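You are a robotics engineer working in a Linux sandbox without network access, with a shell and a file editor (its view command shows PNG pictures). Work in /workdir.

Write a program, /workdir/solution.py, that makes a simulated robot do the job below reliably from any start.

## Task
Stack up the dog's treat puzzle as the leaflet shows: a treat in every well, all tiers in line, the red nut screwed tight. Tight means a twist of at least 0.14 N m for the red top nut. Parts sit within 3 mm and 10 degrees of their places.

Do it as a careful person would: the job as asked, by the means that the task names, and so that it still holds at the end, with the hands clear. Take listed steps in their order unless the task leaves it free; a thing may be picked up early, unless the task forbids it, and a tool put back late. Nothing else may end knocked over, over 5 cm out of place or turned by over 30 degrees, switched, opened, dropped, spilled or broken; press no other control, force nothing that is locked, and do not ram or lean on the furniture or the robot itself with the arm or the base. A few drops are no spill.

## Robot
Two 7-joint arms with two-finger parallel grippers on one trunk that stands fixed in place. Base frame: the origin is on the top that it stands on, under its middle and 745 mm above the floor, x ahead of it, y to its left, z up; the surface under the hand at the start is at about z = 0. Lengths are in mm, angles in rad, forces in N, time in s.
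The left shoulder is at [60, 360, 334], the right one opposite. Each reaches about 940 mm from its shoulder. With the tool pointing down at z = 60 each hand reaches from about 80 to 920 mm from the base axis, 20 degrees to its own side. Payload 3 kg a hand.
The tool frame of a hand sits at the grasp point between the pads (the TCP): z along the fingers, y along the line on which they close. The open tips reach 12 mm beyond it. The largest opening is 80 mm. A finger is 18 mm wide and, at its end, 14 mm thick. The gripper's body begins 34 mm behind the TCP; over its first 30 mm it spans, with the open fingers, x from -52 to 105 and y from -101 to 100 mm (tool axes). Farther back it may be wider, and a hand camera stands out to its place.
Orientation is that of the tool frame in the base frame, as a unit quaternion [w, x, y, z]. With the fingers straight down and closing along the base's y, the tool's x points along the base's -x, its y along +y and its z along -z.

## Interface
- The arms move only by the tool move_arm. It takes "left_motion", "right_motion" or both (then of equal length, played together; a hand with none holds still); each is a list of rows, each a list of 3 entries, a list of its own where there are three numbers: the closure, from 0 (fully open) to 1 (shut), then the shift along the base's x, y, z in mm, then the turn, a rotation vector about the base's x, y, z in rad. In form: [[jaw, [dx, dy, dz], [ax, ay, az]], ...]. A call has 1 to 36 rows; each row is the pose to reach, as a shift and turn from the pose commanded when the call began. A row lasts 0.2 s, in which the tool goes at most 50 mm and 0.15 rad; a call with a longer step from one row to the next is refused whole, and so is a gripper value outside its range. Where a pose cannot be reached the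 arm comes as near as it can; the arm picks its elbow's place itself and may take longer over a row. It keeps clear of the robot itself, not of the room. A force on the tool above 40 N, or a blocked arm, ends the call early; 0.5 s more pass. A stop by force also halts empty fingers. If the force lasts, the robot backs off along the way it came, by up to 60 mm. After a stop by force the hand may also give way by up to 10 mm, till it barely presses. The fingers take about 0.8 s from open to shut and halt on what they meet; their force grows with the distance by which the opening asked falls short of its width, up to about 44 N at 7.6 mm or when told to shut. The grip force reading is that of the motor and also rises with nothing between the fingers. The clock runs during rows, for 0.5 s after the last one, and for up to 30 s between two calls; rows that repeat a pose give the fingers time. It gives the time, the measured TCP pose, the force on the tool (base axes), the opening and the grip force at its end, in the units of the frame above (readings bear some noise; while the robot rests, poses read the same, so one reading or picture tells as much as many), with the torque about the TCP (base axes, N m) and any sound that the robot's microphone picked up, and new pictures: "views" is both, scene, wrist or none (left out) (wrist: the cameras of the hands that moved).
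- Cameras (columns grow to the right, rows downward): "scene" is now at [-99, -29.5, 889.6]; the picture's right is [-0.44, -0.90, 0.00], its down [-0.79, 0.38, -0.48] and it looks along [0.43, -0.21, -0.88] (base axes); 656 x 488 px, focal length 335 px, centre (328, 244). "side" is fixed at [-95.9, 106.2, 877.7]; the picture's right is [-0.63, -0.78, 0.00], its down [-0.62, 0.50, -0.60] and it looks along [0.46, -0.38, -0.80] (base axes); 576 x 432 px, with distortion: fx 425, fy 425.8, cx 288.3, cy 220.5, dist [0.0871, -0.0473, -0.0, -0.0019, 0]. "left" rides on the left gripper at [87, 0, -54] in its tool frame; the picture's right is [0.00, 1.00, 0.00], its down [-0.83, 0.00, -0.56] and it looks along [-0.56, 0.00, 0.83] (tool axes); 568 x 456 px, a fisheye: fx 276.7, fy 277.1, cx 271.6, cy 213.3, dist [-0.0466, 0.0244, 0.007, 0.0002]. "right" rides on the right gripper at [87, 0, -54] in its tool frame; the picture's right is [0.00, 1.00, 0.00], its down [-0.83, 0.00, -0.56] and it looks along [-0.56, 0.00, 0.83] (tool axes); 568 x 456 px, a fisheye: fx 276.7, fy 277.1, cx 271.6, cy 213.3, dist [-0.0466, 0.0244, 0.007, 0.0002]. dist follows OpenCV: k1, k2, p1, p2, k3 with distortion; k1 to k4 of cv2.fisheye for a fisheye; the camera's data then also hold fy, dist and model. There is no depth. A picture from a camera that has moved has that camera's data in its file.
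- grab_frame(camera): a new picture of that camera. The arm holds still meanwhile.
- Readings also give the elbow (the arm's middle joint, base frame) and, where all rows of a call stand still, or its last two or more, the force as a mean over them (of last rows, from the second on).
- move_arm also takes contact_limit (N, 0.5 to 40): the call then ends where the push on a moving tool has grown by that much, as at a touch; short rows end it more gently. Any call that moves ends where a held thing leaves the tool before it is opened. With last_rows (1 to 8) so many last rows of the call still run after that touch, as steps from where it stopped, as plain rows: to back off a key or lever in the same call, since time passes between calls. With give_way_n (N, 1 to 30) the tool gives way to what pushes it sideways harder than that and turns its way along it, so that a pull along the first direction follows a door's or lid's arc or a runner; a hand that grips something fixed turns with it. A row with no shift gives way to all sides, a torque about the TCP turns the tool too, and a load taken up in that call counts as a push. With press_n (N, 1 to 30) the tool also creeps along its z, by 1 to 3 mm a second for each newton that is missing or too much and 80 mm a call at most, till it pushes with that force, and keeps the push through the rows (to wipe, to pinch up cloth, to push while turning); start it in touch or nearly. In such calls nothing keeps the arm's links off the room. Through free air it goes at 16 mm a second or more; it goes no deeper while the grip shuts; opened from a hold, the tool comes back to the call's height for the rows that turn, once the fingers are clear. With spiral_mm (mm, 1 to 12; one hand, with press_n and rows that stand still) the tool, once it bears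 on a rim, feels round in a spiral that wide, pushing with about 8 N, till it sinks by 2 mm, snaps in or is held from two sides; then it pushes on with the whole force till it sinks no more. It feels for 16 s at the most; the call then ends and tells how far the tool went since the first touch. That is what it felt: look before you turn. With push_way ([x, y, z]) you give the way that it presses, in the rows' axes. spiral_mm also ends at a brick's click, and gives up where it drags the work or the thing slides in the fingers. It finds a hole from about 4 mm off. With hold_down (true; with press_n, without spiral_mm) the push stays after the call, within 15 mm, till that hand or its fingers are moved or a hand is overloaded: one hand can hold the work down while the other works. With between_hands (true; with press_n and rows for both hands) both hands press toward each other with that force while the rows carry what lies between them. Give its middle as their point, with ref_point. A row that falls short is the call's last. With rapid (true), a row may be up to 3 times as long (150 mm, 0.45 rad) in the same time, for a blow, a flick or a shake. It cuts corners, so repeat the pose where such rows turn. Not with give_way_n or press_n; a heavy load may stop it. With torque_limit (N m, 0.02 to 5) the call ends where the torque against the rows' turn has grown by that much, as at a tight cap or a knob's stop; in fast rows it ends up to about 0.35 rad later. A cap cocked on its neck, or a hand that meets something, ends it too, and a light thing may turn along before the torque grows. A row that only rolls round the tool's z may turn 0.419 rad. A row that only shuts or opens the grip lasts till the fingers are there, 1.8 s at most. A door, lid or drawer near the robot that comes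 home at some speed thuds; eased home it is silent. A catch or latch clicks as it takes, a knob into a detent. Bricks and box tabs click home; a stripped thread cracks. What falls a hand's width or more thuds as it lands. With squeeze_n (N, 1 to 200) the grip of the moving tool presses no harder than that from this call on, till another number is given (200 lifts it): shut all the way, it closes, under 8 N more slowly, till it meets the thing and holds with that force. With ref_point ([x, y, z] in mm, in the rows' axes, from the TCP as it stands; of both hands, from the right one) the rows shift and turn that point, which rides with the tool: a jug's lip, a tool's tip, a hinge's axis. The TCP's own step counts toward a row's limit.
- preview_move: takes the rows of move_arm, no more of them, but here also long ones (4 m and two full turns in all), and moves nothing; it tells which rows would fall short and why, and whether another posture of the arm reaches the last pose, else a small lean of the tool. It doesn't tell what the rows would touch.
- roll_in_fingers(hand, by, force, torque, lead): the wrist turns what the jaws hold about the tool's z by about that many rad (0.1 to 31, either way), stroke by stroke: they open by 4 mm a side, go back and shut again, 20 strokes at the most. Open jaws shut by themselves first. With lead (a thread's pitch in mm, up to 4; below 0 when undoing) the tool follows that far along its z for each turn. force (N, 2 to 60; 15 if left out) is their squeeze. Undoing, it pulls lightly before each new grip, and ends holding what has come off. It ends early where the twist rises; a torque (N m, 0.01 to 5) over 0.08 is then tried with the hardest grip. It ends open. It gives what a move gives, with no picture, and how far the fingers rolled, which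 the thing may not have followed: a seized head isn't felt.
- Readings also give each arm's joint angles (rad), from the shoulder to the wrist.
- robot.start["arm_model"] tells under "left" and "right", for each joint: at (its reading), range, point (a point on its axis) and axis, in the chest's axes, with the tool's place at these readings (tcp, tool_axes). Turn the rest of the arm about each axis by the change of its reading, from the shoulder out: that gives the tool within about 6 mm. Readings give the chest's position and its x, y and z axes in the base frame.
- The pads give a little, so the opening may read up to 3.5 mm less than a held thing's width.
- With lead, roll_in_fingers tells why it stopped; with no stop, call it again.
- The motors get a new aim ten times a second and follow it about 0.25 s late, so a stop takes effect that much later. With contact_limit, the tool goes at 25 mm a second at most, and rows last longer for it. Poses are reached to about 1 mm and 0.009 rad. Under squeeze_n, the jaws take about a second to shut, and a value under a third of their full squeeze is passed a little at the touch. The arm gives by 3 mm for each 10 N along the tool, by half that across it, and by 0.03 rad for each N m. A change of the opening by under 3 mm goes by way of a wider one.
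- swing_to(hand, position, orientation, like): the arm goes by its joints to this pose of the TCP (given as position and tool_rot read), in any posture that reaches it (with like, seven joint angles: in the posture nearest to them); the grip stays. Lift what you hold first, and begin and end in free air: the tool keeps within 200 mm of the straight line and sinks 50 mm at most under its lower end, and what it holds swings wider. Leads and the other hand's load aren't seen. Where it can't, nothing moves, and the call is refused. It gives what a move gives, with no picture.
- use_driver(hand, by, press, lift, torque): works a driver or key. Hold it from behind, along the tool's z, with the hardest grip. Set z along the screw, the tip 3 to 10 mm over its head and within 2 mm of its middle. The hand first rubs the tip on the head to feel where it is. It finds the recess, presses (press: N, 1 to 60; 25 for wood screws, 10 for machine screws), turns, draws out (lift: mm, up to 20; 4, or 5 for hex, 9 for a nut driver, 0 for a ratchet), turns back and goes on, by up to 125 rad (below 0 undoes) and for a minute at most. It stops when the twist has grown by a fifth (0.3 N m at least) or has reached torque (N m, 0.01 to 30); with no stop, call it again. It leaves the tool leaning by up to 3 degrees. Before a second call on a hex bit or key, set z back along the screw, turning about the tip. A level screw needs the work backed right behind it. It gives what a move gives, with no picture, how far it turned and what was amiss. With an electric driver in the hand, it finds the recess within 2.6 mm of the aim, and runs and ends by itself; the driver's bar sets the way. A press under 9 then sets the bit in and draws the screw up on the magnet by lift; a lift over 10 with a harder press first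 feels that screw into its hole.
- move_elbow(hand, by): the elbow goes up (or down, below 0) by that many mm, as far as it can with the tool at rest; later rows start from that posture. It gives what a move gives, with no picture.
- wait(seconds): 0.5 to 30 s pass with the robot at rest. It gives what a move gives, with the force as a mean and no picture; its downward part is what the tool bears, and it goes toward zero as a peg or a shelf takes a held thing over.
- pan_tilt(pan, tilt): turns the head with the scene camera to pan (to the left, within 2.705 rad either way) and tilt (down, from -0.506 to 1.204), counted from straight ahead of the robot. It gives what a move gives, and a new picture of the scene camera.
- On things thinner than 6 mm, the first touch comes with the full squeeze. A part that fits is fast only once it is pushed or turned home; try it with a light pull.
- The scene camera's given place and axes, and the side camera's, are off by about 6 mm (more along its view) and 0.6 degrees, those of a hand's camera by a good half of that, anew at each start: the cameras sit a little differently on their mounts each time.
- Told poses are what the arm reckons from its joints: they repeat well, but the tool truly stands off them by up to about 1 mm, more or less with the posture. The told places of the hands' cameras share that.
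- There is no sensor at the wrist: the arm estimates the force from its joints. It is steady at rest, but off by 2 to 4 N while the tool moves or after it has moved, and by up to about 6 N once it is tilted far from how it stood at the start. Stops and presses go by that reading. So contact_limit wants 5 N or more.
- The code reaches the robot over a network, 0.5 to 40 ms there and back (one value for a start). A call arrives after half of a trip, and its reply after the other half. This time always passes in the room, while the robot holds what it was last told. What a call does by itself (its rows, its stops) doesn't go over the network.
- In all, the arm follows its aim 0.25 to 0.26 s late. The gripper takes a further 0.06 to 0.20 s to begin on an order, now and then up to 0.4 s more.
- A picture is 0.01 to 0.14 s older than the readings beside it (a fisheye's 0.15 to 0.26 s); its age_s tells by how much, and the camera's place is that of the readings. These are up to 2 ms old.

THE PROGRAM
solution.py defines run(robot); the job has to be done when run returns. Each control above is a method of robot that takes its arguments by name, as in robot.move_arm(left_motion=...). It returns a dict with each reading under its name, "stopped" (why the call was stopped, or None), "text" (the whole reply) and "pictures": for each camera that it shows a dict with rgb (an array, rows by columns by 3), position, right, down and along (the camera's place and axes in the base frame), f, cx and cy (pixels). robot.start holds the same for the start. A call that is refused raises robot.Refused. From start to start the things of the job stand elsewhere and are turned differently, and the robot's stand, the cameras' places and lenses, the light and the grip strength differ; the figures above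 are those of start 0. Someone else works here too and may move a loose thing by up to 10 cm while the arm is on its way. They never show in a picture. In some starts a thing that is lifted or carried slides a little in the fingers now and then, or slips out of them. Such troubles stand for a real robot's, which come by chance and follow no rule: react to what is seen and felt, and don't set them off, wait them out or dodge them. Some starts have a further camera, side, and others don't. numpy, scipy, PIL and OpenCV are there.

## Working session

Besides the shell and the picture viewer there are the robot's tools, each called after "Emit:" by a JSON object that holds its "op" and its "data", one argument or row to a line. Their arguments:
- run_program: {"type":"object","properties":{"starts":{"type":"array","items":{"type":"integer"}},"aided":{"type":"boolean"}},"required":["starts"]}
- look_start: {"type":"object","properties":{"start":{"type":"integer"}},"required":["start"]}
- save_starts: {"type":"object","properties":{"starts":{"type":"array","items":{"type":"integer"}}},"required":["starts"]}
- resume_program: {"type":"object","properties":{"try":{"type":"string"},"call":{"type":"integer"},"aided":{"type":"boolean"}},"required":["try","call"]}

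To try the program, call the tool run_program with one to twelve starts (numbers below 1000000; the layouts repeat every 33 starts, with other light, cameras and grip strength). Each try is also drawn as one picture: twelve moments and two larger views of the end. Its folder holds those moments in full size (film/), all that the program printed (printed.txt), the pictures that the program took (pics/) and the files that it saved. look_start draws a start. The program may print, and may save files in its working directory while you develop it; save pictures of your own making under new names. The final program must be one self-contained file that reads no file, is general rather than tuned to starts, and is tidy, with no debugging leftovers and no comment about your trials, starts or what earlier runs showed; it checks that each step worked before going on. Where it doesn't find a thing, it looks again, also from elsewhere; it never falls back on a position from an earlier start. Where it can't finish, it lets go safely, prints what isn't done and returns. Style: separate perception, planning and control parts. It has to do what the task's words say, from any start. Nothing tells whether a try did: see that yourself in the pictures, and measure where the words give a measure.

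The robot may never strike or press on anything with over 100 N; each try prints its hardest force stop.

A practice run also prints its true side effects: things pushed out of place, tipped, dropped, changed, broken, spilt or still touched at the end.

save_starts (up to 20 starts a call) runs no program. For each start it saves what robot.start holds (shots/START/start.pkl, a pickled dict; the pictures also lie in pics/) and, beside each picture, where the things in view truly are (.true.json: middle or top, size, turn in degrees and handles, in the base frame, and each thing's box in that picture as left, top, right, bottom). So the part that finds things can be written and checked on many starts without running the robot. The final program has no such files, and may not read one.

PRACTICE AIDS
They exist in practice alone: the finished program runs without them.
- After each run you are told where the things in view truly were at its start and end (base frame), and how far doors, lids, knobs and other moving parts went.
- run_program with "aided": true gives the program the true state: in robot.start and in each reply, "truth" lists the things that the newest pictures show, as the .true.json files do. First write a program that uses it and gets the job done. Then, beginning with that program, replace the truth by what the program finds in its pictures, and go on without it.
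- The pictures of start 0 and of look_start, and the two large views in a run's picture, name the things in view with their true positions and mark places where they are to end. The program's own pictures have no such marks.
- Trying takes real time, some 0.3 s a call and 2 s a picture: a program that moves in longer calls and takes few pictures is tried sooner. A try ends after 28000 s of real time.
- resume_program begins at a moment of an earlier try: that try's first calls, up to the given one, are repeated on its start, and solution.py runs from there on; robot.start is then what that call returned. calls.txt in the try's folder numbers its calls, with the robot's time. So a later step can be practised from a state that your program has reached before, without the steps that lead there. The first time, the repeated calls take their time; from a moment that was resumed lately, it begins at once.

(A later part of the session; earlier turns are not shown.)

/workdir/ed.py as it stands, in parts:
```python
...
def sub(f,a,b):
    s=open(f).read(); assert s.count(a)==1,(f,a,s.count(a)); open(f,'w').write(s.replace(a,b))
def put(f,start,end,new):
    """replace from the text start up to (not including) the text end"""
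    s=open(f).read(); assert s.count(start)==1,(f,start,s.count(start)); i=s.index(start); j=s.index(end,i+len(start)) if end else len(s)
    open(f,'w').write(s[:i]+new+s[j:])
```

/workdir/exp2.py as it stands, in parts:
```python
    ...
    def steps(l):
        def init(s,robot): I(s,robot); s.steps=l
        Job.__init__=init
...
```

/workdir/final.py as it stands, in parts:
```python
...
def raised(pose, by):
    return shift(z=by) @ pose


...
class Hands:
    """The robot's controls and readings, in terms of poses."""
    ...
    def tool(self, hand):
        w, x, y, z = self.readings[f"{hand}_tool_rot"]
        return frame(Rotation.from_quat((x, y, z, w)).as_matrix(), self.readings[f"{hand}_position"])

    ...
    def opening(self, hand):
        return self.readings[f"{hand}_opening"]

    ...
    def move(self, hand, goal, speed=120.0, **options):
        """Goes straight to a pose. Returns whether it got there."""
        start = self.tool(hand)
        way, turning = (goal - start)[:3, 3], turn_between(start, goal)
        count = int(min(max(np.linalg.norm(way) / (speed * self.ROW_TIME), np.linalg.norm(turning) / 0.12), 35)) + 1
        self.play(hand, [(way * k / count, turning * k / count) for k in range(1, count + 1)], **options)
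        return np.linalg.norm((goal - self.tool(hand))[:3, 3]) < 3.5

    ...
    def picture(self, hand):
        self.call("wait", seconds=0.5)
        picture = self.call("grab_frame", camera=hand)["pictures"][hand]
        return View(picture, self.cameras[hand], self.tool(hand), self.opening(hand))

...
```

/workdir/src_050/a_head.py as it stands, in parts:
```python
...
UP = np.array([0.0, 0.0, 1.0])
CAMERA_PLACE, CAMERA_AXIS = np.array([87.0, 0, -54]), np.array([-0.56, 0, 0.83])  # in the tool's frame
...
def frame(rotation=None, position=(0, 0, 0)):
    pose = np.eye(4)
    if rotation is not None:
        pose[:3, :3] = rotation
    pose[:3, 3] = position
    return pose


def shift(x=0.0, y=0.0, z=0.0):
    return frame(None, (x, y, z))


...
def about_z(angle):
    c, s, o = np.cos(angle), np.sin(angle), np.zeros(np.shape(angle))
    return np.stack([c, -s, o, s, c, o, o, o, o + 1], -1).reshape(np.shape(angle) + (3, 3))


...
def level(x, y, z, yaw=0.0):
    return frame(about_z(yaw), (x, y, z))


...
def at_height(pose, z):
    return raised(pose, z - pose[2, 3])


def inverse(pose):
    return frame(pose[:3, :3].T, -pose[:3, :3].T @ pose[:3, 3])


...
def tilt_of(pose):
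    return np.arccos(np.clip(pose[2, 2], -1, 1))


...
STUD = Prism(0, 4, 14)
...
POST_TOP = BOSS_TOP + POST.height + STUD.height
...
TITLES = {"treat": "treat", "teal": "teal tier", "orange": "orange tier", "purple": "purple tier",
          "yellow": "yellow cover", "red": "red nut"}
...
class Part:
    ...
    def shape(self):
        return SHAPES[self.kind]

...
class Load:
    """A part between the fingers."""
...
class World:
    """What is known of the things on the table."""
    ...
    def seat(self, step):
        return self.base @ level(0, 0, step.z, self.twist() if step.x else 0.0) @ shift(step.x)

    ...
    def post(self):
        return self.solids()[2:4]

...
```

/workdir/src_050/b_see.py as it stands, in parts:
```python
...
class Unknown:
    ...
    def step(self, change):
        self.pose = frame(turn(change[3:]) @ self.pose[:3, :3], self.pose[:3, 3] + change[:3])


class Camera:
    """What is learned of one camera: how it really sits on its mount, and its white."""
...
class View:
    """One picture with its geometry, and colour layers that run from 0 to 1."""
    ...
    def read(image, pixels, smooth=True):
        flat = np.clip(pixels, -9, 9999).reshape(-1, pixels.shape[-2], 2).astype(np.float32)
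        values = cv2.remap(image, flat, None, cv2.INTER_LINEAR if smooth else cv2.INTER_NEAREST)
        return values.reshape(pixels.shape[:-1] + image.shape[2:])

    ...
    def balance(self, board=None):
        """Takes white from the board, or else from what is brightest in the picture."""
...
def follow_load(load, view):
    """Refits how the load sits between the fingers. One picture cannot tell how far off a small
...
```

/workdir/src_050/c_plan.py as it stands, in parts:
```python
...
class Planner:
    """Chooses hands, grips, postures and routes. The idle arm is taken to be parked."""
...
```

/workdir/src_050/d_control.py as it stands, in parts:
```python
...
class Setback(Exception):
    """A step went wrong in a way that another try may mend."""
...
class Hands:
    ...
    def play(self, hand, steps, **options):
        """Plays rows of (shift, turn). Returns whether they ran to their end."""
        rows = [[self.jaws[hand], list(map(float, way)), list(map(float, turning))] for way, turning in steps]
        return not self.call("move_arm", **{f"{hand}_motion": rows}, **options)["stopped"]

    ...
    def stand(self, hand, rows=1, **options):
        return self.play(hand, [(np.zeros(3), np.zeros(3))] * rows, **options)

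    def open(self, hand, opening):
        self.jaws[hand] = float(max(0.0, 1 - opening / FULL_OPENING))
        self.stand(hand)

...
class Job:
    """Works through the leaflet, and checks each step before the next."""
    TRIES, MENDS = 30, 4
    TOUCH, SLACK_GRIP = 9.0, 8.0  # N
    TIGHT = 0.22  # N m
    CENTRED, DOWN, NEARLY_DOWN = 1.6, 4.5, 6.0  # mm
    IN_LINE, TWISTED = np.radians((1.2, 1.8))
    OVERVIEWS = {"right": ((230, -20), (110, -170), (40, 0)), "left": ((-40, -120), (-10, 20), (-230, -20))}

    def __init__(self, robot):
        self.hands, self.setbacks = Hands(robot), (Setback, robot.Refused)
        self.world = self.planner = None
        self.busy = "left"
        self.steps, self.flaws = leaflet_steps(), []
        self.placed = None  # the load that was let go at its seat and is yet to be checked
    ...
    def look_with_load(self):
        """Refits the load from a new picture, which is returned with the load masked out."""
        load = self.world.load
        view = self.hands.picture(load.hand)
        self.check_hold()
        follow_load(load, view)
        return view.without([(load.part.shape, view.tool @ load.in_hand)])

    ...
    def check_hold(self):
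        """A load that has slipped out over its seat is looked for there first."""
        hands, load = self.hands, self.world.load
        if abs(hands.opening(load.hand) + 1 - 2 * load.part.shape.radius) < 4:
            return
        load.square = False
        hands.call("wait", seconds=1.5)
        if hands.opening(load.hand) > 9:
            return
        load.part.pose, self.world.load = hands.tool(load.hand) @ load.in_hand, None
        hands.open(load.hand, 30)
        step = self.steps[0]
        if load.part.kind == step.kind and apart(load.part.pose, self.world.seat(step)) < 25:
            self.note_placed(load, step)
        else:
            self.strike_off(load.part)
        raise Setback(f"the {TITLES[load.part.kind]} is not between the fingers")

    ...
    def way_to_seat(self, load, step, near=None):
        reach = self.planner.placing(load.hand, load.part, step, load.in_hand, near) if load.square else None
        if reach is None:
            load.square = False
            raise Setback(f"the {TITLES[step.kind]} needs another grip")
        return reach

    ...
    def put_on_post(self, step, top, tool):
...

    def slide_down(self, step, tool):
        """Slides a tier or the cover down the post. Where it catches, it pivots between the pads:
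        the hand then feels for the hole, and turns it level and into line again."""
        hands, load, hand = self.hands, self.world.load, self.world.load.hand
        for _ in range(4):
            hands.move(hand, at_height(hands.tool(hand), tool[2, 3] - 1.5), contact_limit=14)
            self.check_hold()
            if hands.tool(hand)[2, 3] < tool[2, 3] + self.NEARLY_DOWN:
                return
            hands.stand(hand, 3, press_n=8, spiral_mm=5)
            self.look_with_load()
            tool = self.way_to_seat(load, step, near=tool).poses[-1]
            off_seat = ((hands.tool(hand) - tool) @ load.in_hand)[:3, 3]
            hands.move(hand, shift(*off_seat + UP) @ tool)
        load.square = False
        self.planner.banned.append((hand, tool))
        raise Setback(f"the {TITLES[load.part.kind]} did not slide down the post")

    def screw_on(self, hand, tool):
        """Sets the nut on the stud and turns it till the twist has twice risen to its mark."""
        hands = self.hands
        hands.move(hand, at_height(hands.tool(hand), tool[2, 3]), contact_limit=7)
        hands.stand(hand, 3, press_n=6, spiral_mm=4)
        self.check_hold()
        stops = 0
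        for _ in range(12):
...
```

```bash
cd /workdir && cat > exp10.py <<'EOF'

def run(robot):
    np.set_printoptions(precision=2,suppress=True,linewidth=200)
    h=Hands(robot); h.jaws['left']=1.0
    def show(tag):
        v=h.picture('left'); T=h.readings.get('truth') or []
        print(tag,'tcp',h.tool('left')[:3,3],'x',h.tool('left')[:3,0],'F',h.readings['left_wrist_force'],'M',h.readings['left_moment'],'op',h.opening('left'))
        for t in T:
            if any(k in t['name'] for k in ('orange','base','teal')): print('    ',t['name'],np.array(t['centre']),t.get('yaw'),t.get('tilt'))
        return v
    show('top')
    top=h.tool('left')
    for d in (12,18,24,30,36):
        r=h.move('left',raised(top,-d),contact_limit=14)
        print('  moved',d,r,h.readings['stopped'],'F',h.readings['left_wrist_force'],'M',h.readings['left_moment'])
        show(f'down {d}')
    h.move('left',raised(top,10)); show('up')
EOF
cat final.py > /dev/null; cat src/a_head.py src/b_see.py src/c_plan.py src/d_control.py exp10.py > solution.py; python3 -m py_compile solution.py
```

```text
(no output)
```

Emit:
{"op": "resume_program", "data": {
  "try": "050_start164",
  "call": 180,
  "aided": true
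}}

```text
start 164: the program ran to its end; ended at 280 s after 20 calls; force stops 0; side effects: tower orange is still touched; picture: runs/051_start164/film.png
truly, at the start (base frame, mm): teal puzzle tier middle [661.0, -385.0, 21.0], turned 122.0 degrees; orange puzzle tier middle [212.0, -339.0, 16.0], turned -136.0 degrees; purple puzzle tier middle [203.0, -80.0, 21.0], turned 29.0 degrees; yellow puzzle cover middle [552.0, -304.0, 17.0], turned -135.0 degrees; round dog treat middle [456.0, -153.0, 18.0], turned 112.0 degrees; round dog treat middle [466.0, -548.0, 8.0], turned 149.0 degrees; round dog treat middle [478.0, -194.0, 18.0], turned -52.0 degrees; round dog treat middle [540.0, -533.0, 13.0], turned -90.0 degrees; round dog treat middle [141.0, -224.0, 8.0], turned -28.0 degrees; round dog treat middle [621.0, -491.0, 8.0], turned 165.0 degrees; round dog treat middle [359.0, -16.0, 18.0], turned -151.0 degrees; round dog treat middle [403.0, -472.0, 12.0], turned -39.0 degrees; red top nut middle [424.0, -67.0, 21.0], turned 103.0 degrees; puzzle base middle [357.0, -265.0, 74.0], turned -45.0 degrees; puzzle leaflet middle [629.0, -64.0, 133.0], turned -45.0 degrees; white toy board middle [400.0, -223.0, 5.0], turned -45.0 degrees
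truly, at the end (base frame, mm): teal puzzle tier middle [357.0, -266.0, 55.0], turned 135.0 degrees; orange puzzle tier middle [358.0, -268.0, 177.0], turned -45.0 degrees; purple puzzle tier middle [203.0, -80.0, 21.0], turned 29.0 degrees; yellow puzzle cover middle [552.0, -304.0, 17.0], turned -135.0 degrees; round dog treat middle [320.0, -228.0, 56.0], turned -68.0 degrees; round dog treat middle [466.0, -548.0, 8.0], turned 149.0 degrees; round dog treat middle [395.0, -303.0, 56.0], turned -141.0 degrees; round dog treat middle [540.0, -533.0, 13.0], turned -90.0 degrees; round dog treat middle [141.0, -224.0, 8.0], turned -28.0 degrees; round dog treat middle [394.0, -303.0, 34.0], turned 53.0 degrees; round dog treat middle [319.0, -228.0, 34.0], turned 28.0 degrees; round dog treat middle [403.0, -472.0, 12.0], turned -39.0 degrees; red top nut middle [424.0, -67.0, 21.0], turned 103.0 degrees; puzzle base middle [357.0, -265.0, 74.0], turned -45.0 degrees; white toy board middle [400.0, -223.0, 5.0], turned -45.0 degrees; puzzle leaflet middle [629.0, -64.0, 133.0], turned -45.0 degrees
top tcp [ 320.2 -229.   167.6] x [ 0.63 -0.63  0.46] F [-0.4, 1.2, -1.7] M [-0.12, 0.15, 0.01] op 53.8
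     teal puzzle tier [ 357. -266.   55.] 135.0 0
     orange puzzle tier [ 357. -267.  161.] -45.0 0
     puzzle base [ 357. -265.   74.] -45.0 0
  moved 12 True None F [-0.4, 2.1, -0.7] M [-0.27, 0.17, 0.06]
down 12 tcp [ 320.  -229.   155.5] x [ 0.63 -0.63  0.46] F [-0.4, 2.3, -0.7] M [-0.28, 0.16, 0.02] op 53.8
     teal puzzle tier [ 357. -266.   55.] 135.0 0
     orange puzzle tier [ 357. -267.  149.] -45.0 0
     puzzle base [ 357. -265.   74.] -45.0 0
  moved 18 True None F [-0.1, 1.3, -1.1] M [-0.2, 0.04, -0.16]
down 18 tcp [ 320.1 -229.3  149.5] x [ 0.63 -0.63  0.46] F [0.0, 1.5, -0.9] M [-0.19, 0.04, -0.16] op 53.8
     teal puzzle tier [ 357. -266.   55.] 135.0 0
     orange puzzle tier [ 357. -267.  143.] -45.0 0
     puzzle base [ 357. -265.   74.] -45.0 0
  moved 24 True None F [0.6, 0.9, -0.3] M [-0.15, 0.12, 0.07]
down 24 tcp [ 320.4 -228.1  143.7] x [ 0.63 -0.63  0.46] F [0.6, 0.7, -0.7] M [-0.13, 0.12, 0.04] op 53.8
     teal puzzle tier [ 357. -266.   55.] 135.0 0
     orange puzzle tier [ 357. -266.  137.] -45.0 0
     puzzle base [ 357. -265.   74.] -45.0 0
  moved 30 True None F [0.0, 5.0, 3.4] M [-0.27, -0.03, 0.19]
down 30 tcp [ 319.6 -229.2  139.4] x [ 0.63 -0.63  0.46] F [0.1, 5.1, 3.6] M [-0.28, -0.01, 0.18] op 53.8
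     teal puzzle tier [ 357. -266.   55.] 135.0 0
     orange puzzle tier [ 357. -267.  133.] -45.0 1
     puzzle base [ 357. -265.   74.] -45.0 0
  moved 36 True None F [-4.0, 7.4, 5.9] M [-0.3, -0.01, 0.22]
down 36 tcp [ 319.3 -228.2  132. ] x [ 0.62 -0.63  0.46] F [-5.3, 7.0, 5.3] M [-0.29, -0.02, 0.17] op 53.8
     teal puzzle tier [ 357. -266.   55.] 135.0 0
     orange puzzle tier [ 356. -266.  134.] -45.0 10
     puzzle base [ 357. -265.   74.] -45.0 0
up tcp [ 321.1 -230.   175.3] x [ 0.63 -0.64  0.45] F [0.2, -0.1, -2.6] M [-0.08, -0.09, 0.03] op 53.8
     teal puzzle tier [ 357. -266.   55.] 135.0 0
     orange puzzle tier [ 358. -268.  177.] -45.0 9
     puzzle base [ 357. -265.   74.] -45.0 0
```

```bash
cd /workdir && cp final.py solution.py && md5sum solution.py && sed -n 1,118p src/b_see.py && sed -n 146,275p src/b_see.py; ls runs/051_start164/pics | tail -20; cat runs/051_start164/pics/*_left.json | tail -30 | cut -c1-600; cat exp9.py; cat ed.py
```

```text
afed7df5cac8c072af523597fb664dce  solution.py


# ======================================================================================
# Perception
# ======================================================================================

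def ramp(values, low, high):
    return np.clip((values - low) / (high - low), 0, 1)


class Unknown:
    """A pose to be fitted, with a first belief: its spread in shift and turn along given axes."""

    def __init__(self, pose, spread, axes=None):
        self.pose, self.belief = pose.copy(), pose.copy()
        self.spread = np.asarray(spread, float)
        self.axes = np.eye(3) if axes is None else axes

    def prior(self):
        """The belief's information matrix, and the step that would lead back to it."""
        axes = np.kron(np.eye(2), self.axes)
        back = np.r_[self.belief[:3, 3] - self.pose[:3, 3], turn_between(self.pose, self.belief)]
        return axes @ np.diag(self.spread ** -2) @ axes.T, back

    def step(self, change):
        self.pose = frame(turn(change[3:]) @ self.pose[:3, :3], self.pose[:3, 3] + change[:3])


class Camera:
    """What is learned of one camera: how it really sits on its mount, and its white."""

    def __init__(self):
        self.mount = Unknown(np.eye(4), (3, 3, 5, 0.006, 0.006, 0.006))
        self.white = np.full(3, 200.0)


class View:
    """One picture with its geometry, and colour layers that run from 0 to 1."""
    LENS_CIRCLE, HAND_ROW = 278, 378

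    def __init__(self, picture, camera, tool=None, opening=None):
        self.rgb, self.camera, self.tool = np.asarray(picture["rgb"]), camera, tool
        axes = np.array([picture["right"], picture["down"], picture["along"]], float).T
        self.told = frame(Rotation.from_matrix(axes).as_matrix(), picture["position"])
        self.focal = np.array([picture["f"], picture.get("fy", picture["f"])])
        self.centre = np.array([picture["cx"], picture["cy"]])
        self.fisheye = picture["dist"] if picture.get("model") == "fisheye" else None
        self.sway = Unknown(np.eye(4), (0.4, 0.4, 0.4, 0.001, 0.001, 0.001))  # of the arm, off its readings
        self.white, self.opening, self.layers = camera.white, opening, {}
        self.mask_hand()

    def mask_hand(self):
        self.clear = np.zeros(self.rgb.shape[:2], np.uint8)
        self.clear[2:-2, 2:-2] = 1
        if self.tool is not None:
            rows, columns = np.indices(self.clear.shape)
            x, y = columns - self.centre[0], rows - self.centre[1]
            self.clear[(np.hypot(x, y) > self.LENS_CIRCLE) | (rows > self.HAND_ROW - x * x / 900)] = 0
            for corners in box_corners(hand_boxes(self.opening)[:4]):
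                self.blot(self.clear, carry(self.tool, corners))

    @property
    def pose(self):
        return self.told @ self.camera.mount.pose @ self.sway.pose

    def project(self, points):
        local = carry(inverse(self.pose), points)
        if self.fisheye is None:
            return local[..., :2] / np.maximum(local[..., 2:], 1.0) * self.focal + self.centre
        off_axis = np.maximum(np.hypot(local[..., 0], local[..., 1]), 1e-9)
        angle = np.arctan2(off_axis, local[..., 2])
        bent = angle * np.polyval([*self.fisheye[::-1], 1], np.minimum(angle, 1.3) ** 2)
        return local[..., :2] * (bent / off_axis)[..., None] * self.focal + self.centre

    def blot(self, mask, points):
        """Sets a mask to 0 over the outline of a convex thing."""
        pixels = np.clip(self.project(points), -5000, 5000).round().astype(np.int32)
        cv2.fillConvexPoly(mask, cv2.convexHull(pixels), 0)

    def without(self, solids):
        """A copy in which these (prism, pose) pairs are masked out."""
        view = copy.copy(self)
        view.clear = self.clear.copy()
        for shape, pose in solids:
            self.blot(view.clear, carry(pose, shape.rims()))
        return view

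    @staticmethod
    def read(image, pixels, smooth=True):
        flat = np.clip(pixels, -9, 9999).reshape(-1, pixels.shape[-2], 2).astype(np.float32)
        values = cv2.remap(image, flat, None, cv2.INTER_LINEAR if smooth else cv2.INTER_NEAREST)
        return values.reshape(pixels.shape[:-1] + image.shape[2:])

    def sees(self, points):
        return self.read(self.clear, self.project(points), smooth=False) > 0

    def balance(self, board=None):
        """Takes white from the board, or else from what is brightest in the picture."""
        if board is None:
            colours = self.rgb[self.clear > 0][::7].astype(float)
        else:
            points = carry(board, np.mgrid[-295:296:8, -140:141:8, :1].reshape(3, -1).T)
            pixels = self.project(points)[self.sees(points)]
            count, _ = np.histogramdd(pixels, (36, 30), ((0, 660), (0, 490)))
            colours = self.read(self.rgb, pixels).astype(float) if (count > 0).sum() > 40 else np.zeros((0, 3))
        colours = colours[np.ptp(np.log(colours + 5), axis=1) < 0.4]
        if len(colours) > 30:
            brightness = colours.min(1)
            low, high = np.percentile(brightness, (70, 95) if board is None else (45, 90))
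            self.white = self.camera.white = np.median(colours[(brightness >= low) & (brightness <= high)], 0)
            self.layers.clear()

    def layer(self, name, pixels):
        """The values of a colour layer at these pixels."""
        if not self.layers:
            self.layers.update(colour_layers(self.rgb, self.white))
        return self.read(self.layers[name], pixels) / np.float32(255)

class Body(Unknown):
    """A rigid thing to be fitted: (prism, its place in the thing, colour layer) for each piece."""

    def __init__(self, pieces, pose, spread, axes=None, views=None):
        super().__init__(pose, spread, axes)
        self.pieces, self.views = pieces, views
        self.quality, self.seen = 0.0, 0.0


def prism_edges(shape, pose, eye, layer, spacing):
    """(layer, points, tangents, outward directions) for the edges of a prism that an eye sees.
    Across each edge, going outward, the layer's value falls."""
    eye = carry(inverse(pose), eye)
    points, normals = shape.outline(spacing)
    tangents = np.cross(UP, normals)
    profile = shape.profile()
    slopes = [(0, -1), *[(z1 - z0, in1 - in0) for (in0, z0), (in1, z1) in zip(profile, profile[1:])], (0, 1)]
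    faces = [unit(normals * out + UP * up) for out, up in slopes]
    edges = []
    for (inset, z), below, above in zip(profile, faces, faces[1:]):
        rim = points - normals * inset + UP * z
        outline = (((eye - rim) * below).sum(1) > 0) != (((eye - rim) * above).sum(1) > 0)
        edges.append((layer, rim[outline], tangents[outline], (below + above)[outline]))
    if not shape.half and np.hypot(*eye[:2]) > shape.radius:
        foot, top = (z for inset, z in profile if not inset)
        zs = np.arange(foot + 1.5, top - 1, spacing)
        for way in (1, -1):
            normal = about_z(np.arctan2(eye[1], eye[0]) + way * np.arccos(shape.radius / np.hypot(*eye[:2])))[:, 0]
            line = normal * shape.radius + np.outer(zs, UP)
            edges.append((layer, line, 0 * line + UP, 0 * line + normal))
    if abs(eye[2]) > shape.height / 2:
        for x, radius in shape.openings if eye[2] > 0 else shape.underside:
            ring, normals = Prism(0, radius, 0).outline(spacing)
            middle = (x, 0, np.sign(eye[2]) * shape.height / 2)
            edges.append(("shade", ring + middle, np.cross(UP, normals), normals))
    axes = pose[:3, :3].T
    return [(name, carry(pose, where), along @ axes, out @ axes) for name, where, along, out in edges if len(where)]


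def find_edges(view, layer, points, tangents, outward, search):
    """Looks across predicted edges. For those in sight it gives the points, how the picture
    position answers to their shift, the distance to the edge found (px), and its strength."""
    both = view.project(points + np.vstack([np.zeros(3), np.eye(3)])[:, None] * 0.5)
    pixels, slopes = both[0], (both[1:] - both[0]).transpose(1, 2, 0) * 2
    along = unit(np.einsum("nij,nj->ni", slopes, tangents))
    normals = along[:, ::-1] * (1, -1)
    answer = np.einsum("ni,nij->nj", normals, slopes)
    sign = np.where((answer * outward).sum(1) < 0, -1.0, 1.0)[:, None]
    normals, answer = normals * sign, answer * sign
    offsets = np.arange(-search - 3, search + 3.1, 0.5)
    lines = pixels[:, None] + offsets[:, None] * normals[:, None]
    clear = view.read(view.clear, lines, smooth=False) > 0
    seen = clear[:, np.abs(offsets) <= 2].all(1)
    if not seen.any():
        return points[:0], answer[:0], offsets[:0], offsets[:0]
    lines, clear = lines[seen], clear[seen]
    values = view.layer(layer, lines)
    fall = np.clip(np.roll(values, 5, 1) - np.roll(values, -5, 1), 0, 1)
    colours = np.sqrt(view.read(view.rgb, lines) / view.white)
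    change = np.linalg.norm(gaussian_filter1d(colours, 1.8, axis=1, order=1), axis=2)
    score = change * np.minimum(fall, 0.4) * clear * (np.abs(offsets) <= search)
    best = np.clip((score / (1 + (offsets / search) ** 2)).argmax(1), 1, len(offsets) - 2)
    rows = np.arange(len(best))
    before, at, after = (change[rows, best + k] for k in (-1, 0, 1))
    nudge = np.clip((after - before) / np.maximum(2 * (2 * at - before - after), 1e-6), -1, 1) * 0.5
    strength = ramp(fall[rows, best], 0.08, 0.35) * (score[rows, best] > 0)
    return points[seen], answer[seen], offsets[best] + nudge, strength


def fit(bodies, views, searches=(8, 5, 3, 2), cameras=False):
    """Moves bodies, and the cameras too if asked, till their edges lie on those in the pictures."""
    unknowns = list(bodies)
    if cameras:
        unknowns += [*{view.camera.mount for view in views}, *(view.sway for view in views)]
    slots = {unknown: slice(6 * k, 6 * k + 6) for k, unknown in enumerate(unknowns)}
    for search in searches:
        information, pull = np.zeros((6 * len(unknowns),) * 2), np.zeros(6 * len(unknowns))
        for body in bodies:
            agreeing = expected = seen = 0.0
            for view in body.views or views:
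                eye = view.pose[:3, 3]
                spacing = max(2.0, np.linalg.norm(body.pose[:3, 3] - eye) / 85)
                for shape, place, layer in body.pieces:
                    wide = 3 if shape.half > 100 else 1
                    for name, *edge in prism_edges(shape, body.pose @ place, eye, layer, spacing * wide):
                        points, answer, distance, strength = find_edges(view, name, *edge, search)
                        weight = strength / (1 + (distance / (0.2 + 0.3 * search)) ** 2) ** 1.5
                        rows = np.zeros((len(points), len(pull)))
                        rows[:, slots[body]] = np.c_[answer, np.cross(points - body.pose[:3, 3], answer)]
                        if cameras:
                            axes = view.told[:3, :3]
                            rows[:, slots[view.camera.mount]] = rows[:, slots[view.sway]] = -np.c_[
                                answer @ axes, np.cross(points - eye, answer) @ axes]
                        information += rows.T @ (rows * weight[:, None]) * 0.5
                        pull += rows.T @ (weight * distance) * 0.5
                        agreeing += (strength * np.exp(-(distance / 1.3) ** 2)).sum()
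                        expected, seen = expected + len(edge[0]), seen + len(points)
            body.quality, body.seen = agreeing / max(seen, 12), seen / max(expected, 1)
        for unknown in unknowns:
            slot, (prior, back) = slots[unknown], unknown.prior()
            information[slot, slot] += prior
            pull[slot] += prior @ back
        change = np.linalg.solve(information, pull)
        for unknown in unknowns:
            unknown.step(change[slots[unknown]])


LYING = (30, 30, 0.1, 0.001, 0.001, 0.5)  # the spread of a thing that lies flat on a known surface


def board_body(pose):
    return Body([(BOARD, shift(z=-BOARD.height / 2), "pale")], pose, LYING)


def leaflet_body(pose):
    return Body([(SHEET, SHEET_PLACE, "pale")], pose, LYING)


def base_body(pose, bare=True):
    wells = [(BOSS, BASE[1][1], "dark")] if bare else []
    return Body([(PLATE, BASE[0][1], "dark")] + wells, pose, LYING)


def part_body(kind, pose, spread=LYING, axes=None):
    return Body([(SHAPES[kind], np.eye(4), kind)], pose, spread, axes)


# ---- searching from above ----

class Plan:
213_left.json
213_left.png
216_left.json
216_left.png
219_left.json
219_left.png
222_left.json
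222_left.png
225_left.json
225_left.png
228_left.json
228_left.png
232_left.json
232_left.png
{"position": [356.6, -267.2, 253.9], "right": [-0.71, -0.7042, 0.0034], "down": [-0.699, 0.7053, 0.1188], "along": [-0.086, 0.082, -0.9929], "f": 276.7, "cx": 271.6, "cy": 213.3, "fy": 277.1, "dist": [-0.0466, 0.0244, 0.007, 0.0002], "model": "fisheye", "age_s": 0.156}{"position": [356.6, -267.0, 242.0], "right": [-0.7103, -0.7039, 0.0033], "down": [-0.6987, 0.7055, 0.1186], "along": [-0.0858, 0.082, -0.993], "f": 276.7, "cx": 271.6, "cy": 213.3, "fy": 277.1, "dist": [-0.0466, 0.0244, 0.007, 0.0002], "model": "fisheye", "age_s": 0.154}{"position": [356.4, -266.9, 236.0], "right": [-0.71, -0.70

def _EXP(r):
    I=Job.__init__
    def init(s,robot): I(s,robot); s.steps=[s.steps[2]]
    Job.__init__=init
    globals()['_LOUD']=True
    SD=Job.slide_down
    def slide(s,step,tool):
        try: SD(s,step,tool)
        finally:
            if s.world.load: print('   short by %.1f'%(s.hands.tool(s.world.load.hand)[2,3]-tool[2,3]),'offset',carry(inverse(s.world.load.in_hand),PAD*UP).round(1))
    Job.slide_down=slide
A,B,C,D='src/a_head.py','src/b_see.py','src/c_plan.py','src/d_control.py'
def sub(f,a,b):
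    s=open(f).read(); assert s.count(a)==1,(f,a,s.count(a)); open(f,'w').write(s.replace(a,b))
def put(f,start,end,new):
    """replace from the text start up to (not including) the text end"""
    s=open(f).read(); assert s.count(start)==1,(f,start,s.count(start)); i=s.index(start); j=s.index(end,i+len(start)) if end else len(s)
    open(f,'w').write(s[:i]+new+s[j:])
```

```bash
cd /workdir && cat > y20.py <<'EOF'
import json,sys,time,types
src=''.join(open(f).read() for f in ('src/a_head.py','src/b_see.py','src/c_plan.py','src/d_control.py'))
m=types.ModuleType('sol'); sys.modules['sol']=m; exec(src,m.__dict__); globals().update({k:v for k,v in m.__dict__.items() if k[0]!='_'})
np.set_printoptions(precision=1,suppress=True,linewidth=200)
cam=Camera()
MOUNT=frame(np.array([[0,1,0],[-0.83,0,-0.56],[-0.56,0,0.83]]).T,CAMERA_PLACE); MOUNT[:3,:3]=Rotation.from_matrix(MOUNT[:3,:3]).as_matrix()
def view(f,op=53.8):
    j=json.load(open(f+'.json')); j['rgb']=cv2.imread(f+'.png')[...,::-1].copy()
    told=frame(Rotation.from_matrix(np.array([j['right'],j['down'],j['along']]).T).as_matrix(),j['position'])
    return View(j,cam,told@inverse(MOUNT),op)
if __name__=='__main__':
    v=view('runs/050_start164/pics/191_left'); v.balance()
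    P='runs/051_start164/pics/%d_left'
    v=view(P%213)
    load=Load('left',Part('orange',np.eye(4)),inverse(v.tool)@level(357,-267,161,-np.pi/4),True)
    follow_load(load,v); follow_load(load,v); first=load.in_hand.copy()
    for f in [P%k for k in (213,216,219,222,225,228,232)]+['runs/050_start164/pics/%d_left'%k for k in (209,214,221)]:
        v=view(f); load.in_hand=first.copy(); t=time.time(); follow_load(load,v)
        p=v.tool@load.in_hand
        print(f[-20:],p[:3,3],'tilt %.1f'%np.degrees(tilt_of(p)),'moved',(load.in_hand-first)[:3,3],'pivot %.1f'%np.degrees(tilt_of(inverse(first)@load.in_hand)),'%.2fs'%(time.time()-t))
EOF
python3 y20.py; cat devworld.py | head -60
```

```text
art164/pics/213_left [ 354.5 -267.6  158. ] tilt 0.3 moved [-0. -0. -0.] pivot 0.1 0.05s
art164/pics/216_left [ 354.5 -267.4  146.1] tilt 0.4 moved [-0.  0.  0.] pivot 0.1 0.05s
art164/pics/219_left [ 354.3 -267.3  140.1] tilt 0.3 moved [ 0. -0.  0.] pivot 0.0 0.05s
art164/pics/222_left [ 354.8 -266.5  134. ] tilt 0.3 moved [ 0.1 -0.   0. ] pivot 0.0 0.05s
art164/pics/225_left [ 354.5 -267.6  130.7] tilt 0.9 moved [ 0.3 -0.  -0.2] pivot 0.4 0.05s
art164/pics/228_left [ 353.4 -266.1  131.3] tilt 10.4 moved [ 3.5  0.  -7.9] pivot 9.9 0.05s
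art164/pics/232_left [ 355.2 -268.6  174. ] tilt 9.5 moved [ 3.7  0.  -7.9] pivot 10.0 0.05s
art164/pics/209_left [ 412.1 -204.1  158. ] tilt 12.3 moved [ 0.1  0.1 -0.3] pivot 0.1 0.05s
art164/pics/214_left [ 361.7 -273.8   98.2] tilt 9.0 moved [0. 0. 0.] pivot 0.0 0.05s
art164/pics/221_left [ 364.5 -264.    92. ] tilt 2.3 moved [0. 0. 0.] pivot 0.0 0.05s
# builds a World from a truth list (development only)
def kind_of(t):
    n=t['name']
    for k in ('treat','teal','orange','purple','yellow','red'):
        if k in n.split(): return k
def truth_world(T):
    g=lambda n:[t for t in T if t['name']==n][0]
    b=g('white toy board'); board=level(*b['centre'][:2],10,np.radians(b['yaw']))
    b=g('puzzle base'); base=level(*b['centre'][:2],10,np.radians(b['yaw']))
    b=g('puzzle leaflet'); leaf=level(*b['centre'][:2],0,np.radians(b['yaw']))@shift(y=-96.5)
    w=World(board,base,leaf)
    for t in T:
        k=kind_of(t)
        if not k: continue
        sh=SHAPES[k]; c=np.array(t['centre'],float); tl=np.radians(t['tilt']); yw=np.radians(t['yaw'])
        if t['tilt']<2: P=level(c[0],c[1],float(w.ground(c,2))+sh.height/2 if c[2]<45 else c[2],yw)
        else:
            best=None
            for a in np.arange(0,2*np.pi,.05):
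                R=turn(tl*np.array([np.cos(a),np.sin(a),0])); R=R@about_z(yw); R=about_z(yw-yaw_of(R))@R
                Q=frame(R,c); pts=carry(Q,sh.skin(3)); e=pts[:,2]-w.ground(pts)
                sc=abs(e.min())+abs(pts[:,2].min()-t['foot_top_z'][0])*.5
                if best is None or sc<best[0]: best=(sc,Q)
            P=best[1]
        w.parts.append(Part(k,P))
    return w
```

```bash
cd /workdir && cat > e1.py <<'EOF'
from ed import *
put(D,'    def slide_down(self, step, tool):','        load.square = False\n        self.planner.banned.append((hand, tool))\n        raise Setback(f"the {TITLES[load.part.kind]} did not slide',
'''    def slide_down(self, step, tool):
        """Slides a tier or the cover down the post. One that catches may pivot between the pads with
        hardly any force, so the hand stops to look just past the stud's tip and the post's shoulder.
        Where it has caught, the hand turns it level again and feels for the hole."""
        hands, load, hand = self.hands, self.world.load, self.world.load.hand
        foot = step.z - load.part.shape.height / 2
        stops = [(rim - self.PAST_RIM - foot, search) for rim, search in self.RIMS]
        for _ in range(7):
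            over_seat = hands.tool(hand)[2, 3] - tool[2, 3]
            stop, search = next((pair for pair in stops if pair[0] < over_seat - 3), (-1.5, None))
            yielded = hands.move(hand, at_height(hands.tool(hand), tool[2, 3] + stop), contact_limit=14)
            self.check_hold()
            if search is None and hands.tool(hand)[2, 3] < tool[2, 3] + self.NEARLY_DOWN:
                return
            if not yielded:
                hands.stand(hand, 3, press_n=8, spiral_mm=5)
            self.look_with_load()
            if yielded and (hands.tool(hand) @ load.in_hand - self.world.seat(step))[2, 3] < stop + self.PAST_RIM / 2:
                continue
            tool = self.way_to_seat(load, step, near=tool).poses[-1]
            off_seat = ((hands.tool(hand) - tool) @ load.in_hand)[:3, 3]
            hands.move(hand, shift(*off_seat + UP) @ tool)
            if yielded:
                hands.circle(hand, search, 4)
''')
sub(D,'''    def open(self, hand, opening):''','''    def circle(self, hand, radius, sink):
        """Goes twice round a level circle, sinking all the while, and ends under where it began."""
        ways = [about_z(4 * np.pi * share) @ (radius, 0, -sink * share) for share in np.linspace(0, 1, 30)]
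        self.play(hand, [(way, np.zeros(3)) for way in (*ways, -sink * UP)])

    def open(self, hand, opening):''')
sub(D,'''    CENTRED, DOWN, NEARLY_DOWN = 1.6, 4.5, 6.0  # mm
''','''    CENTRED, DOWN, NEARLY_DOWN, PAST_RIM = 1.6, 4.5, 6.0, 9.0  # mm
    RIMS = ((POST_TOP, 3.5), (POST_TOP - STUD.height, 1.8))  # where a slab may catch, and how wide to search there
''')
EOF
python3 e1.py
cat > exp10.py <<'EOF'
OFF=(0,0)
def run(robot):
    np.set_printoptions(precision=1,suppress=True,linewidth=200)
    j=Job(robot); h=j.hands; h.jaws['left']=1.0
    v=h.picture('left'); h.cameras['left'].white=np.array(WHITE); v=h.picture('left')
    base=level(357,-265.5,10,-np.pi/4)
    w=j.world=World(level(400,-223,10,-np.pi/4),base,level(629,-64,0,-np.pi/4)@shift(y=-96.5))
    j.planner=Planner(robot.start,w); j.steps=j.steps[5:]; step=j.steps[0]
    load=w.load=Load('left',Part('orange',np.eye(4)),inverse(v.tool)@level(357,-267,161,-np.pi/4),True)
    follow_load(load,v); follow_load(load,v)
    p=v.tool@load.in_hand
    w.base=level(p[0,3]+OFF[0],p[1,3]+OFF[1],10+p[2,3]-161,-np.pi/4)
    top,tool=j.way_to_seat(load,step,near=v.tool).poses
    h.move('left',at_height(tool,v.tool[2,3]))
    C=h.call
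    def call(name,**k):
        o=C(name,**k)
        if name=='move_arm': print(len(k['left_motion']),'rows',{a:b for a,b in k.items() if a!='left_motion'},h.tool('left')[:3,3],'pitch %.1f'%np.degrees(np.arcsin(h.tool('left')[2,0])),o['left_wrist_force'],o['stopped'])
        if name=='grab_frame': print('    ',[(t['name'][:6],*t['centre'],t['yaw'],t['tilt']) for t in o.get('truth',[]) if any(k in t['name'] for k in ('orange','base','teal'))])
        return o
    h.call=call
    try: j.put_on_post(step,top,tool)
    except Setback as e: print(e)
    h.picture('left')
EOF
python3 - <<'EOF'
from y20 import *
v=view('runs/050_start164/pics/191_left'); v.balance(); print(cam.white)
open('exp10.py','a').write(f'WHITE={cam.white.tolist()}\n')
EOF
cat src/a_head.py src/b_see.py src/c_plan.py src/d_control.py exp10.py > solution.py; python3 -m py_compile solution.py; awk 'length>120' src/*.py
```

```text
[223. 220. 221.]
```

Emit:
{"op": "resume_program", "data": {
  "try": "050_start164",
  "call": 180,
  "aided": true
}}

```text
start 164: the program ran to its end; ended at 292 s after 18 calls; force stops 0; side effects: none; picture: runs/052_start164/film.png
truly, at the start (base frame, mm): teal puzzle tier middle [661.0, -385.0, 21.0], turned 122.0 degrees; orange puzzle tier middle [212.0, -339.0, 16.0], turned -136.0 degrees; purple puzzle tier middle [203.0, -80.0, 21.0], turned 29.0 degrees; yellow puzzle cover middle [552.0, -304.0, 17.0], turned -135.0 degrees; round dog treat middle [456.0, -153.0, 18.0], turned 112.0 degrees; round dog treat middle [466.0, -548.0, 8.0], turned 149.0 degrees; round dog treat middle [478.0, -194.0, 18.0], turned -52.0 degrees; round dog treat middle [540.0, -533.0, 13.0], turned -90.0 degrees; round dog treat middle [141.0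, -224.0, 8.0], turned -28.0 degrees; round dog treat middle [621.0, -491.0, 8.0], turned 165.0 degrees; round dog treat middle [359.0, -16.0, 18.0], turned -151.0 degrees; round dog treat middle [403.0, -472.0, 12.0], turned -39.0 degrees; red top nut middle [424.0, -67.0, 21.0], turned 103.0 degrees; puzzle base middle [357.0, -265.0, 74.0], turned -45.0 degrees; puzzle leaflet middle [629.0, -64.0, 133.0], turned -45.0 degrees; white toy board middle [400.0, -223.0, 5.0], turned -45.0 degrees
truly, at the end (base frame, mm): teal puzzle tier middle [357.0, -266.0, 55.0], turned 135.0 degrees; orange puzzle tier middle [357.0, -266.0, 77.0], turned -45.0 degrees; purple puzzle tier middle [203.0, -80.0, 21.0], turned 29.0 degrees; yellow puzzle cover middle [552.0, -304.0, 17.0], turned -135.0 degrees; round dog treat middle [320.0, -229.0, 56.0], turned -68.0 degrees; round dog treat middle [466.0, -548.0, 8.0], turned 149.0 degrees; round dog treat middle [395.0, -303.0, 56.0], turned -141.0 degrees; round dog treat middle [540.0, -533.0, 13.0], turned -90.0 degrees; round dog treat middle [141.0, -224.0, 8.0], turned -28.0 degrees; round dog treat middle [403.0, -472.0, 12.0], turned -39.0 degrees; red top nut middle [424.0, -67.0, 21.0], turned 103.0 degrees; puzzle base middle [357.0, -265.0, 74.0], turned -45.0 degrees; white toy board middle [400.0, -223.0, 5.0], turned -45.0 degrees; puzzle leaflet middle [629.0, -64.0, 133.0], turned -45.0 degrees
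1 rows {'contact_limit': 14} [ 320.3 -228.7  146.1] pitch 27.4 [0.6, 0.7, -1.2] None
     [('teal p', 357.0, -266.0, 55.0, 135.0, 0), ('orange', 357.0, -266.0, 139.0, -45.0, 0), ('puzzle', 357.0, -265.0, 74.0, -45.0, 0)]
1 rows {'contact_limit': 14} [ 319.7 -228.2  135.3] pitch 28.0 [-1.9, 6.4, 6.0] None
3 rows {'press_n': 8, 'spiral_mm': 5} [ 323.8 -226.    84.7] pitch 19.8 [-2.4, 1.7, -0.7] stopped in row 3 (left hand): it sank and bears again, or is held from two sides; the commanded pose is now the measured one
     [('teal p', 357.0, -266.0, 55.0, 135.0, 0), ('orange', 358.0, -266.0, 78.0, -49.0, 1), ('puzzle', 357.0, -265.0, 74.0, -45.0, 0)]
1 rows {} [ 320.8 -228.5   86.2] pitch 19.4 [-0.5, 1.1, -2.4] None
1 rows {'contact_limit': 14} [ 320.8 -228.7   84.4] pitch 19.4 [-1.2, 0.6, -0.3] stopped in row 1 (left hand): the force on the tool changed by as much as was asked; the commanded pose now lies on the row's line, as far along as the tool got
1 rows {} [ 320.8 -228.6   84.3] pitch 19.4 [-1.0, 0.6, -0.6] None
5 rows {} [ 320.7 -228.3  188.1] pitch 19.4 [-1.0, 1.0, -1.6] None
     [('teal p', 357.0, -266.0, 55.0, 135.0, 0), ('orange', 357.0, -266.0, 77.0, -45.0, 0), ('puzzle', 357.0, -265.0, 74.0, -45.0, 0)]
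```

```bash
cd /workdir && cat > e2.py <<'EOF'
from ed import *
sub(D,'''            yielded = hands.move(hand, at_height(hands.tool(hand), tool[2, 3] + stop), contact_limit=14)
            self.check_hold()
''','''            hands.move(hand, at_height(hands.tool(hand), tool[2, 3] + stop), contact_limit=14)
            yielded = search and not hands.readings["stopped"]
            self.check_hold()
''')
EOF
python3 e2.py
python3 - <<'EOF'
s=open('/workdir/exp10.py').read()
i=s.index('    try: j.put_on_post'); k=s.index('WHITE=')
s=s[:i]+'''    high=h.tool('left')[2,3]; true=w.base
    for n,off in enumerate(OFFS):
        print('--- trial',off)
        if n: w.base=shift(*off)@true
        top,tool=j.way_to_seat(load,step,near=h.tool('left')).poses
        h.move('left',top)
        try: j.slide_down(step,tool)
        except Setback as e: print(e); break
        j.look_with_load(); p=h.tool('left')@load.in_hand; print('seated at',p[:3,3])
        true=level(*p[:2,3],w.base[2,3],-np.pi/4)
        h.move('left',at_height(h.tool('left'),high),speed=50); j.look_with_load()
'''+s[k:]+'OFFS=[(0,0),(1.5,1.2),(-1.5,1.2),(-1.2,-1.6),(3.5,0)]\n'
open('/workdir/exp10.py','w').write(s)
EOF
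cat src/a_head.py src/b_see.py src/c_plan.py src/d_control.py exp10.py > solution.py; python3 -m py_compile solution.py; awk 'length>120' src/*.py
```

```text
(no output)
```

Emit:
{"op": "resume_program", "data": {
  "try": "050_start164",
  "call": 180,
  "aided": true
}}

```text
start 164: the program ran to its end; ended at 377 s after 89 calls; force stops 0; side effects: tower orange is still touched; picture: runs/053_start164/film.png
truly, at the start (base frame, mm): teal puzzle tier middle [661.0, -385.0, 21.0], turned 122.0 degrees; orange puzzle tier middle [212.0, -339.0, 16.0], turned -136.0 degrees; purple puzzle tier middle [203.0, -80.0, 21.0], turned 29.0 degrees; yellow puzzle cover middle [552.0, -304.0, 17.0], turned -135.0 degrees; round dog treat middle [456.0, -153.0, 18.0], turned 112.0 degrees; round dog treat middle [466.0, -548.0, 8.0], turned 149.0 degrees; round dog treat middle [478.0, -194.0, 18.0], turned -52.0 degrees; round dog treat middle [540.0, -533.0, 13.0], turned -90.0 degrees; round dog treat middle [141.0, -224.0, 8.0], turned -28.0 degrees; round dog treat middle [621.0, -491.0, 8.0], turned 165.0 degrees; round dog treat middle [359.0, -16.0, 18.0], turned -151.0 degrees; round dog treat middle [403.0, -472.0, 12.0], turned -39.0 degrees; red top nut middle [424.0, -67.0, 21.0], turned 103.0 degrees; puzzle base middle [357.0, -265.0, 74.0], turned -45.0 degrees; puzzle leaflet middle [629.0, -64.0, 133.0], turned -45.0 degrees; white toy board middle [400.0, -223.0, 5.0], turned -45.0 degrees
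truly, at the end (base frame, mm): teal puzzle tier middle [358.0, -267.0, 55.0], turned 135.0 degrees; orange puzzle tier middle [360.0, -266.0, 160.0], turned -44.0 degrees; purple puzzle tier middle [203.0, -80.0, 21.0], turned 29.0 degrees; yellow puzzle cover middle [552.0, -304.0, 17.0], turned -135.0 degrees; round dog treat middle [320.0, -229.0, 56.0], turned -68.0 degrees; round dog treat middle [466.0, -548.0, 8.0], turned 149.0 degrees; round dog treat middle [396.0, -304.0, 56.0], turned -141.0 degrees; round dog treat middle [540.0, -533.0, 13.0], turned -91.0 degrees; round dog treat middle [141.0, -224.0, 8.0], turned -28.0 degrees; round dog treat middle [403.0, -472.0, 12.0], turned -39.0 degrees; red top nut middle [424.0, -67.0, 21.0], turned 103.0 degrees; puzzle base middle [358.0, -266.0, 74.0], turned -45.0 degrees; white toy board middle [400.0, -223.0, 5.0], turned -45.0 degrees; puzzle leaflet middle [629.0, -64.0, 133.0], turned -45.0 degrees
357.0, -266.0, 74.0, -45.0, 0)]
3 rows {'contact_limit': 14} [ 321.  -229.9   84.8] pitch 6.6 [1.5, 4.3, 1.8] stopped in row 3 (left hand): the force on the tool changed by as much as was asked; the commanded pose now lies on the row's line, as far along as the tool got
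     [('teal p', 357.0, -266.0, 55.0, 135.0, 0), ('orange', 357.0, -266.0, 77.0, -45.0, 0), ('puzzle', 357.0, -266.0, 74.0, -45.0, 0)]
seated at [ 354.4 -267.    75.4]
9 rows {} [ 320.  -231.4  167.8] pitch 6.6 [-0.1, 0.4, -3.0] None
     [('teal p', 357.0, -266.0, 55.0, 135.0, 0), ('orange', 356.0, -268.0, 160.0, -45.0, 0), ('puzzle', 357.0, -266.0, 74.0, -45.0, 0)]
--- trial (3.5, 0)
1 rows {} [ 324.3 -229.8  168.5] pitch 6.6 [-0.3, 0.9, -2.5] None
1 rows {'contact_limit': 14} [ 324.  -230.2  146.1] pitch 6.6 [-1.6, 2.4, -1.9] None
     [('teal p', 357.0, -266.0, 55.0, 135.0, 0), ('orange', 360.0, -267.0, 139.0, -45.0, 1), ('puzzle', 357.0, -266.0, 74.0, -45.0, 0)]
1 rows {'contact_limit': 14} [ 322.5 -229.8  134. ] pitch 7.1 [-6.3, 6.9, 6.3] None
     [('teal p', 357.0, -267.0, 55.0, 135.0, 0), ('orange', 358.0, -266.0, 136.0, -45.0, 11), ('puzzle', 357.0, -266.0, 74.0, -45.0, 0)]
2 rows {} [ 324.7 -230.4  142.3] pitch -4.3 [-0.7, 0.4, -2.9] None
31 rows {} [ 323.  -231.   140.1] pitch -3.9 [-6.6, 2.4, 3.9] None
1 rows {'contact_limit': 14} [ 322.  -230.   131.1] pitch -3.9 [-8.8, 4.7, 5.1] None
     [('teal p', 358.0, -267.0, 55.0, 135.0, 0), ('orange', 357.0, -265.0, 134.0, -45.0, 12), ('puzzle', 358.0, -266.0, 74.0, -45.0, 0)]
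2 rows {} [ 324.6 -231.6  141.1] pitch -15.3 [-1.3, 0.1, -0.8] None
31 rows {} [ 323.3 -231.7  136.6] pitch -15.6 [-2.5, -0.4, -1.7] None
1 rows {'contact_limit': 14} [ 323.3 -231.8  130.5] pitch -15.6 [-2.4, -0.7, -0.1] None
     [('teal p', 358.0, -267.0, 55.0, 135.0, 0), ('orange', 358.0, -266.0, 123.0, -44.0, 1), ('puzzle', 358.0, -266.0, 74.0, -45.0, 0)]
3 rows {'contact_limit': 14} [ 323.6 -232.    85.1] pitch -15.9 [-3.5, 2.3, 2.1] stopped in row 3 (left hand): the force on the tool changed by as much as was asked; the commanded pose now lies on the row's line, as far along as the tool got
     [('teal p', 358.0, -267.0, 55.0, 135.0, 0), ('orange', 359.0, -266.0, 78.0, -44.0, 1), ('puzzle', 358.0, -266.0, 74.0, -45.0, 0)]
seated at [ 360.8 -271.5   76.9]
9 rows {} [ 324.7 -231.7  167.3] pitch -15.5 [-1.2, 0.5, -3.5] None
     [('teal p', 358.0, -267.0, 55.0, 135.0, 0), ('orange', 360.0, -266.0, 160.0, -44.0, 1), ('puzzle', 358.0, -266.0, 74.0, -45.0, 0)]
```

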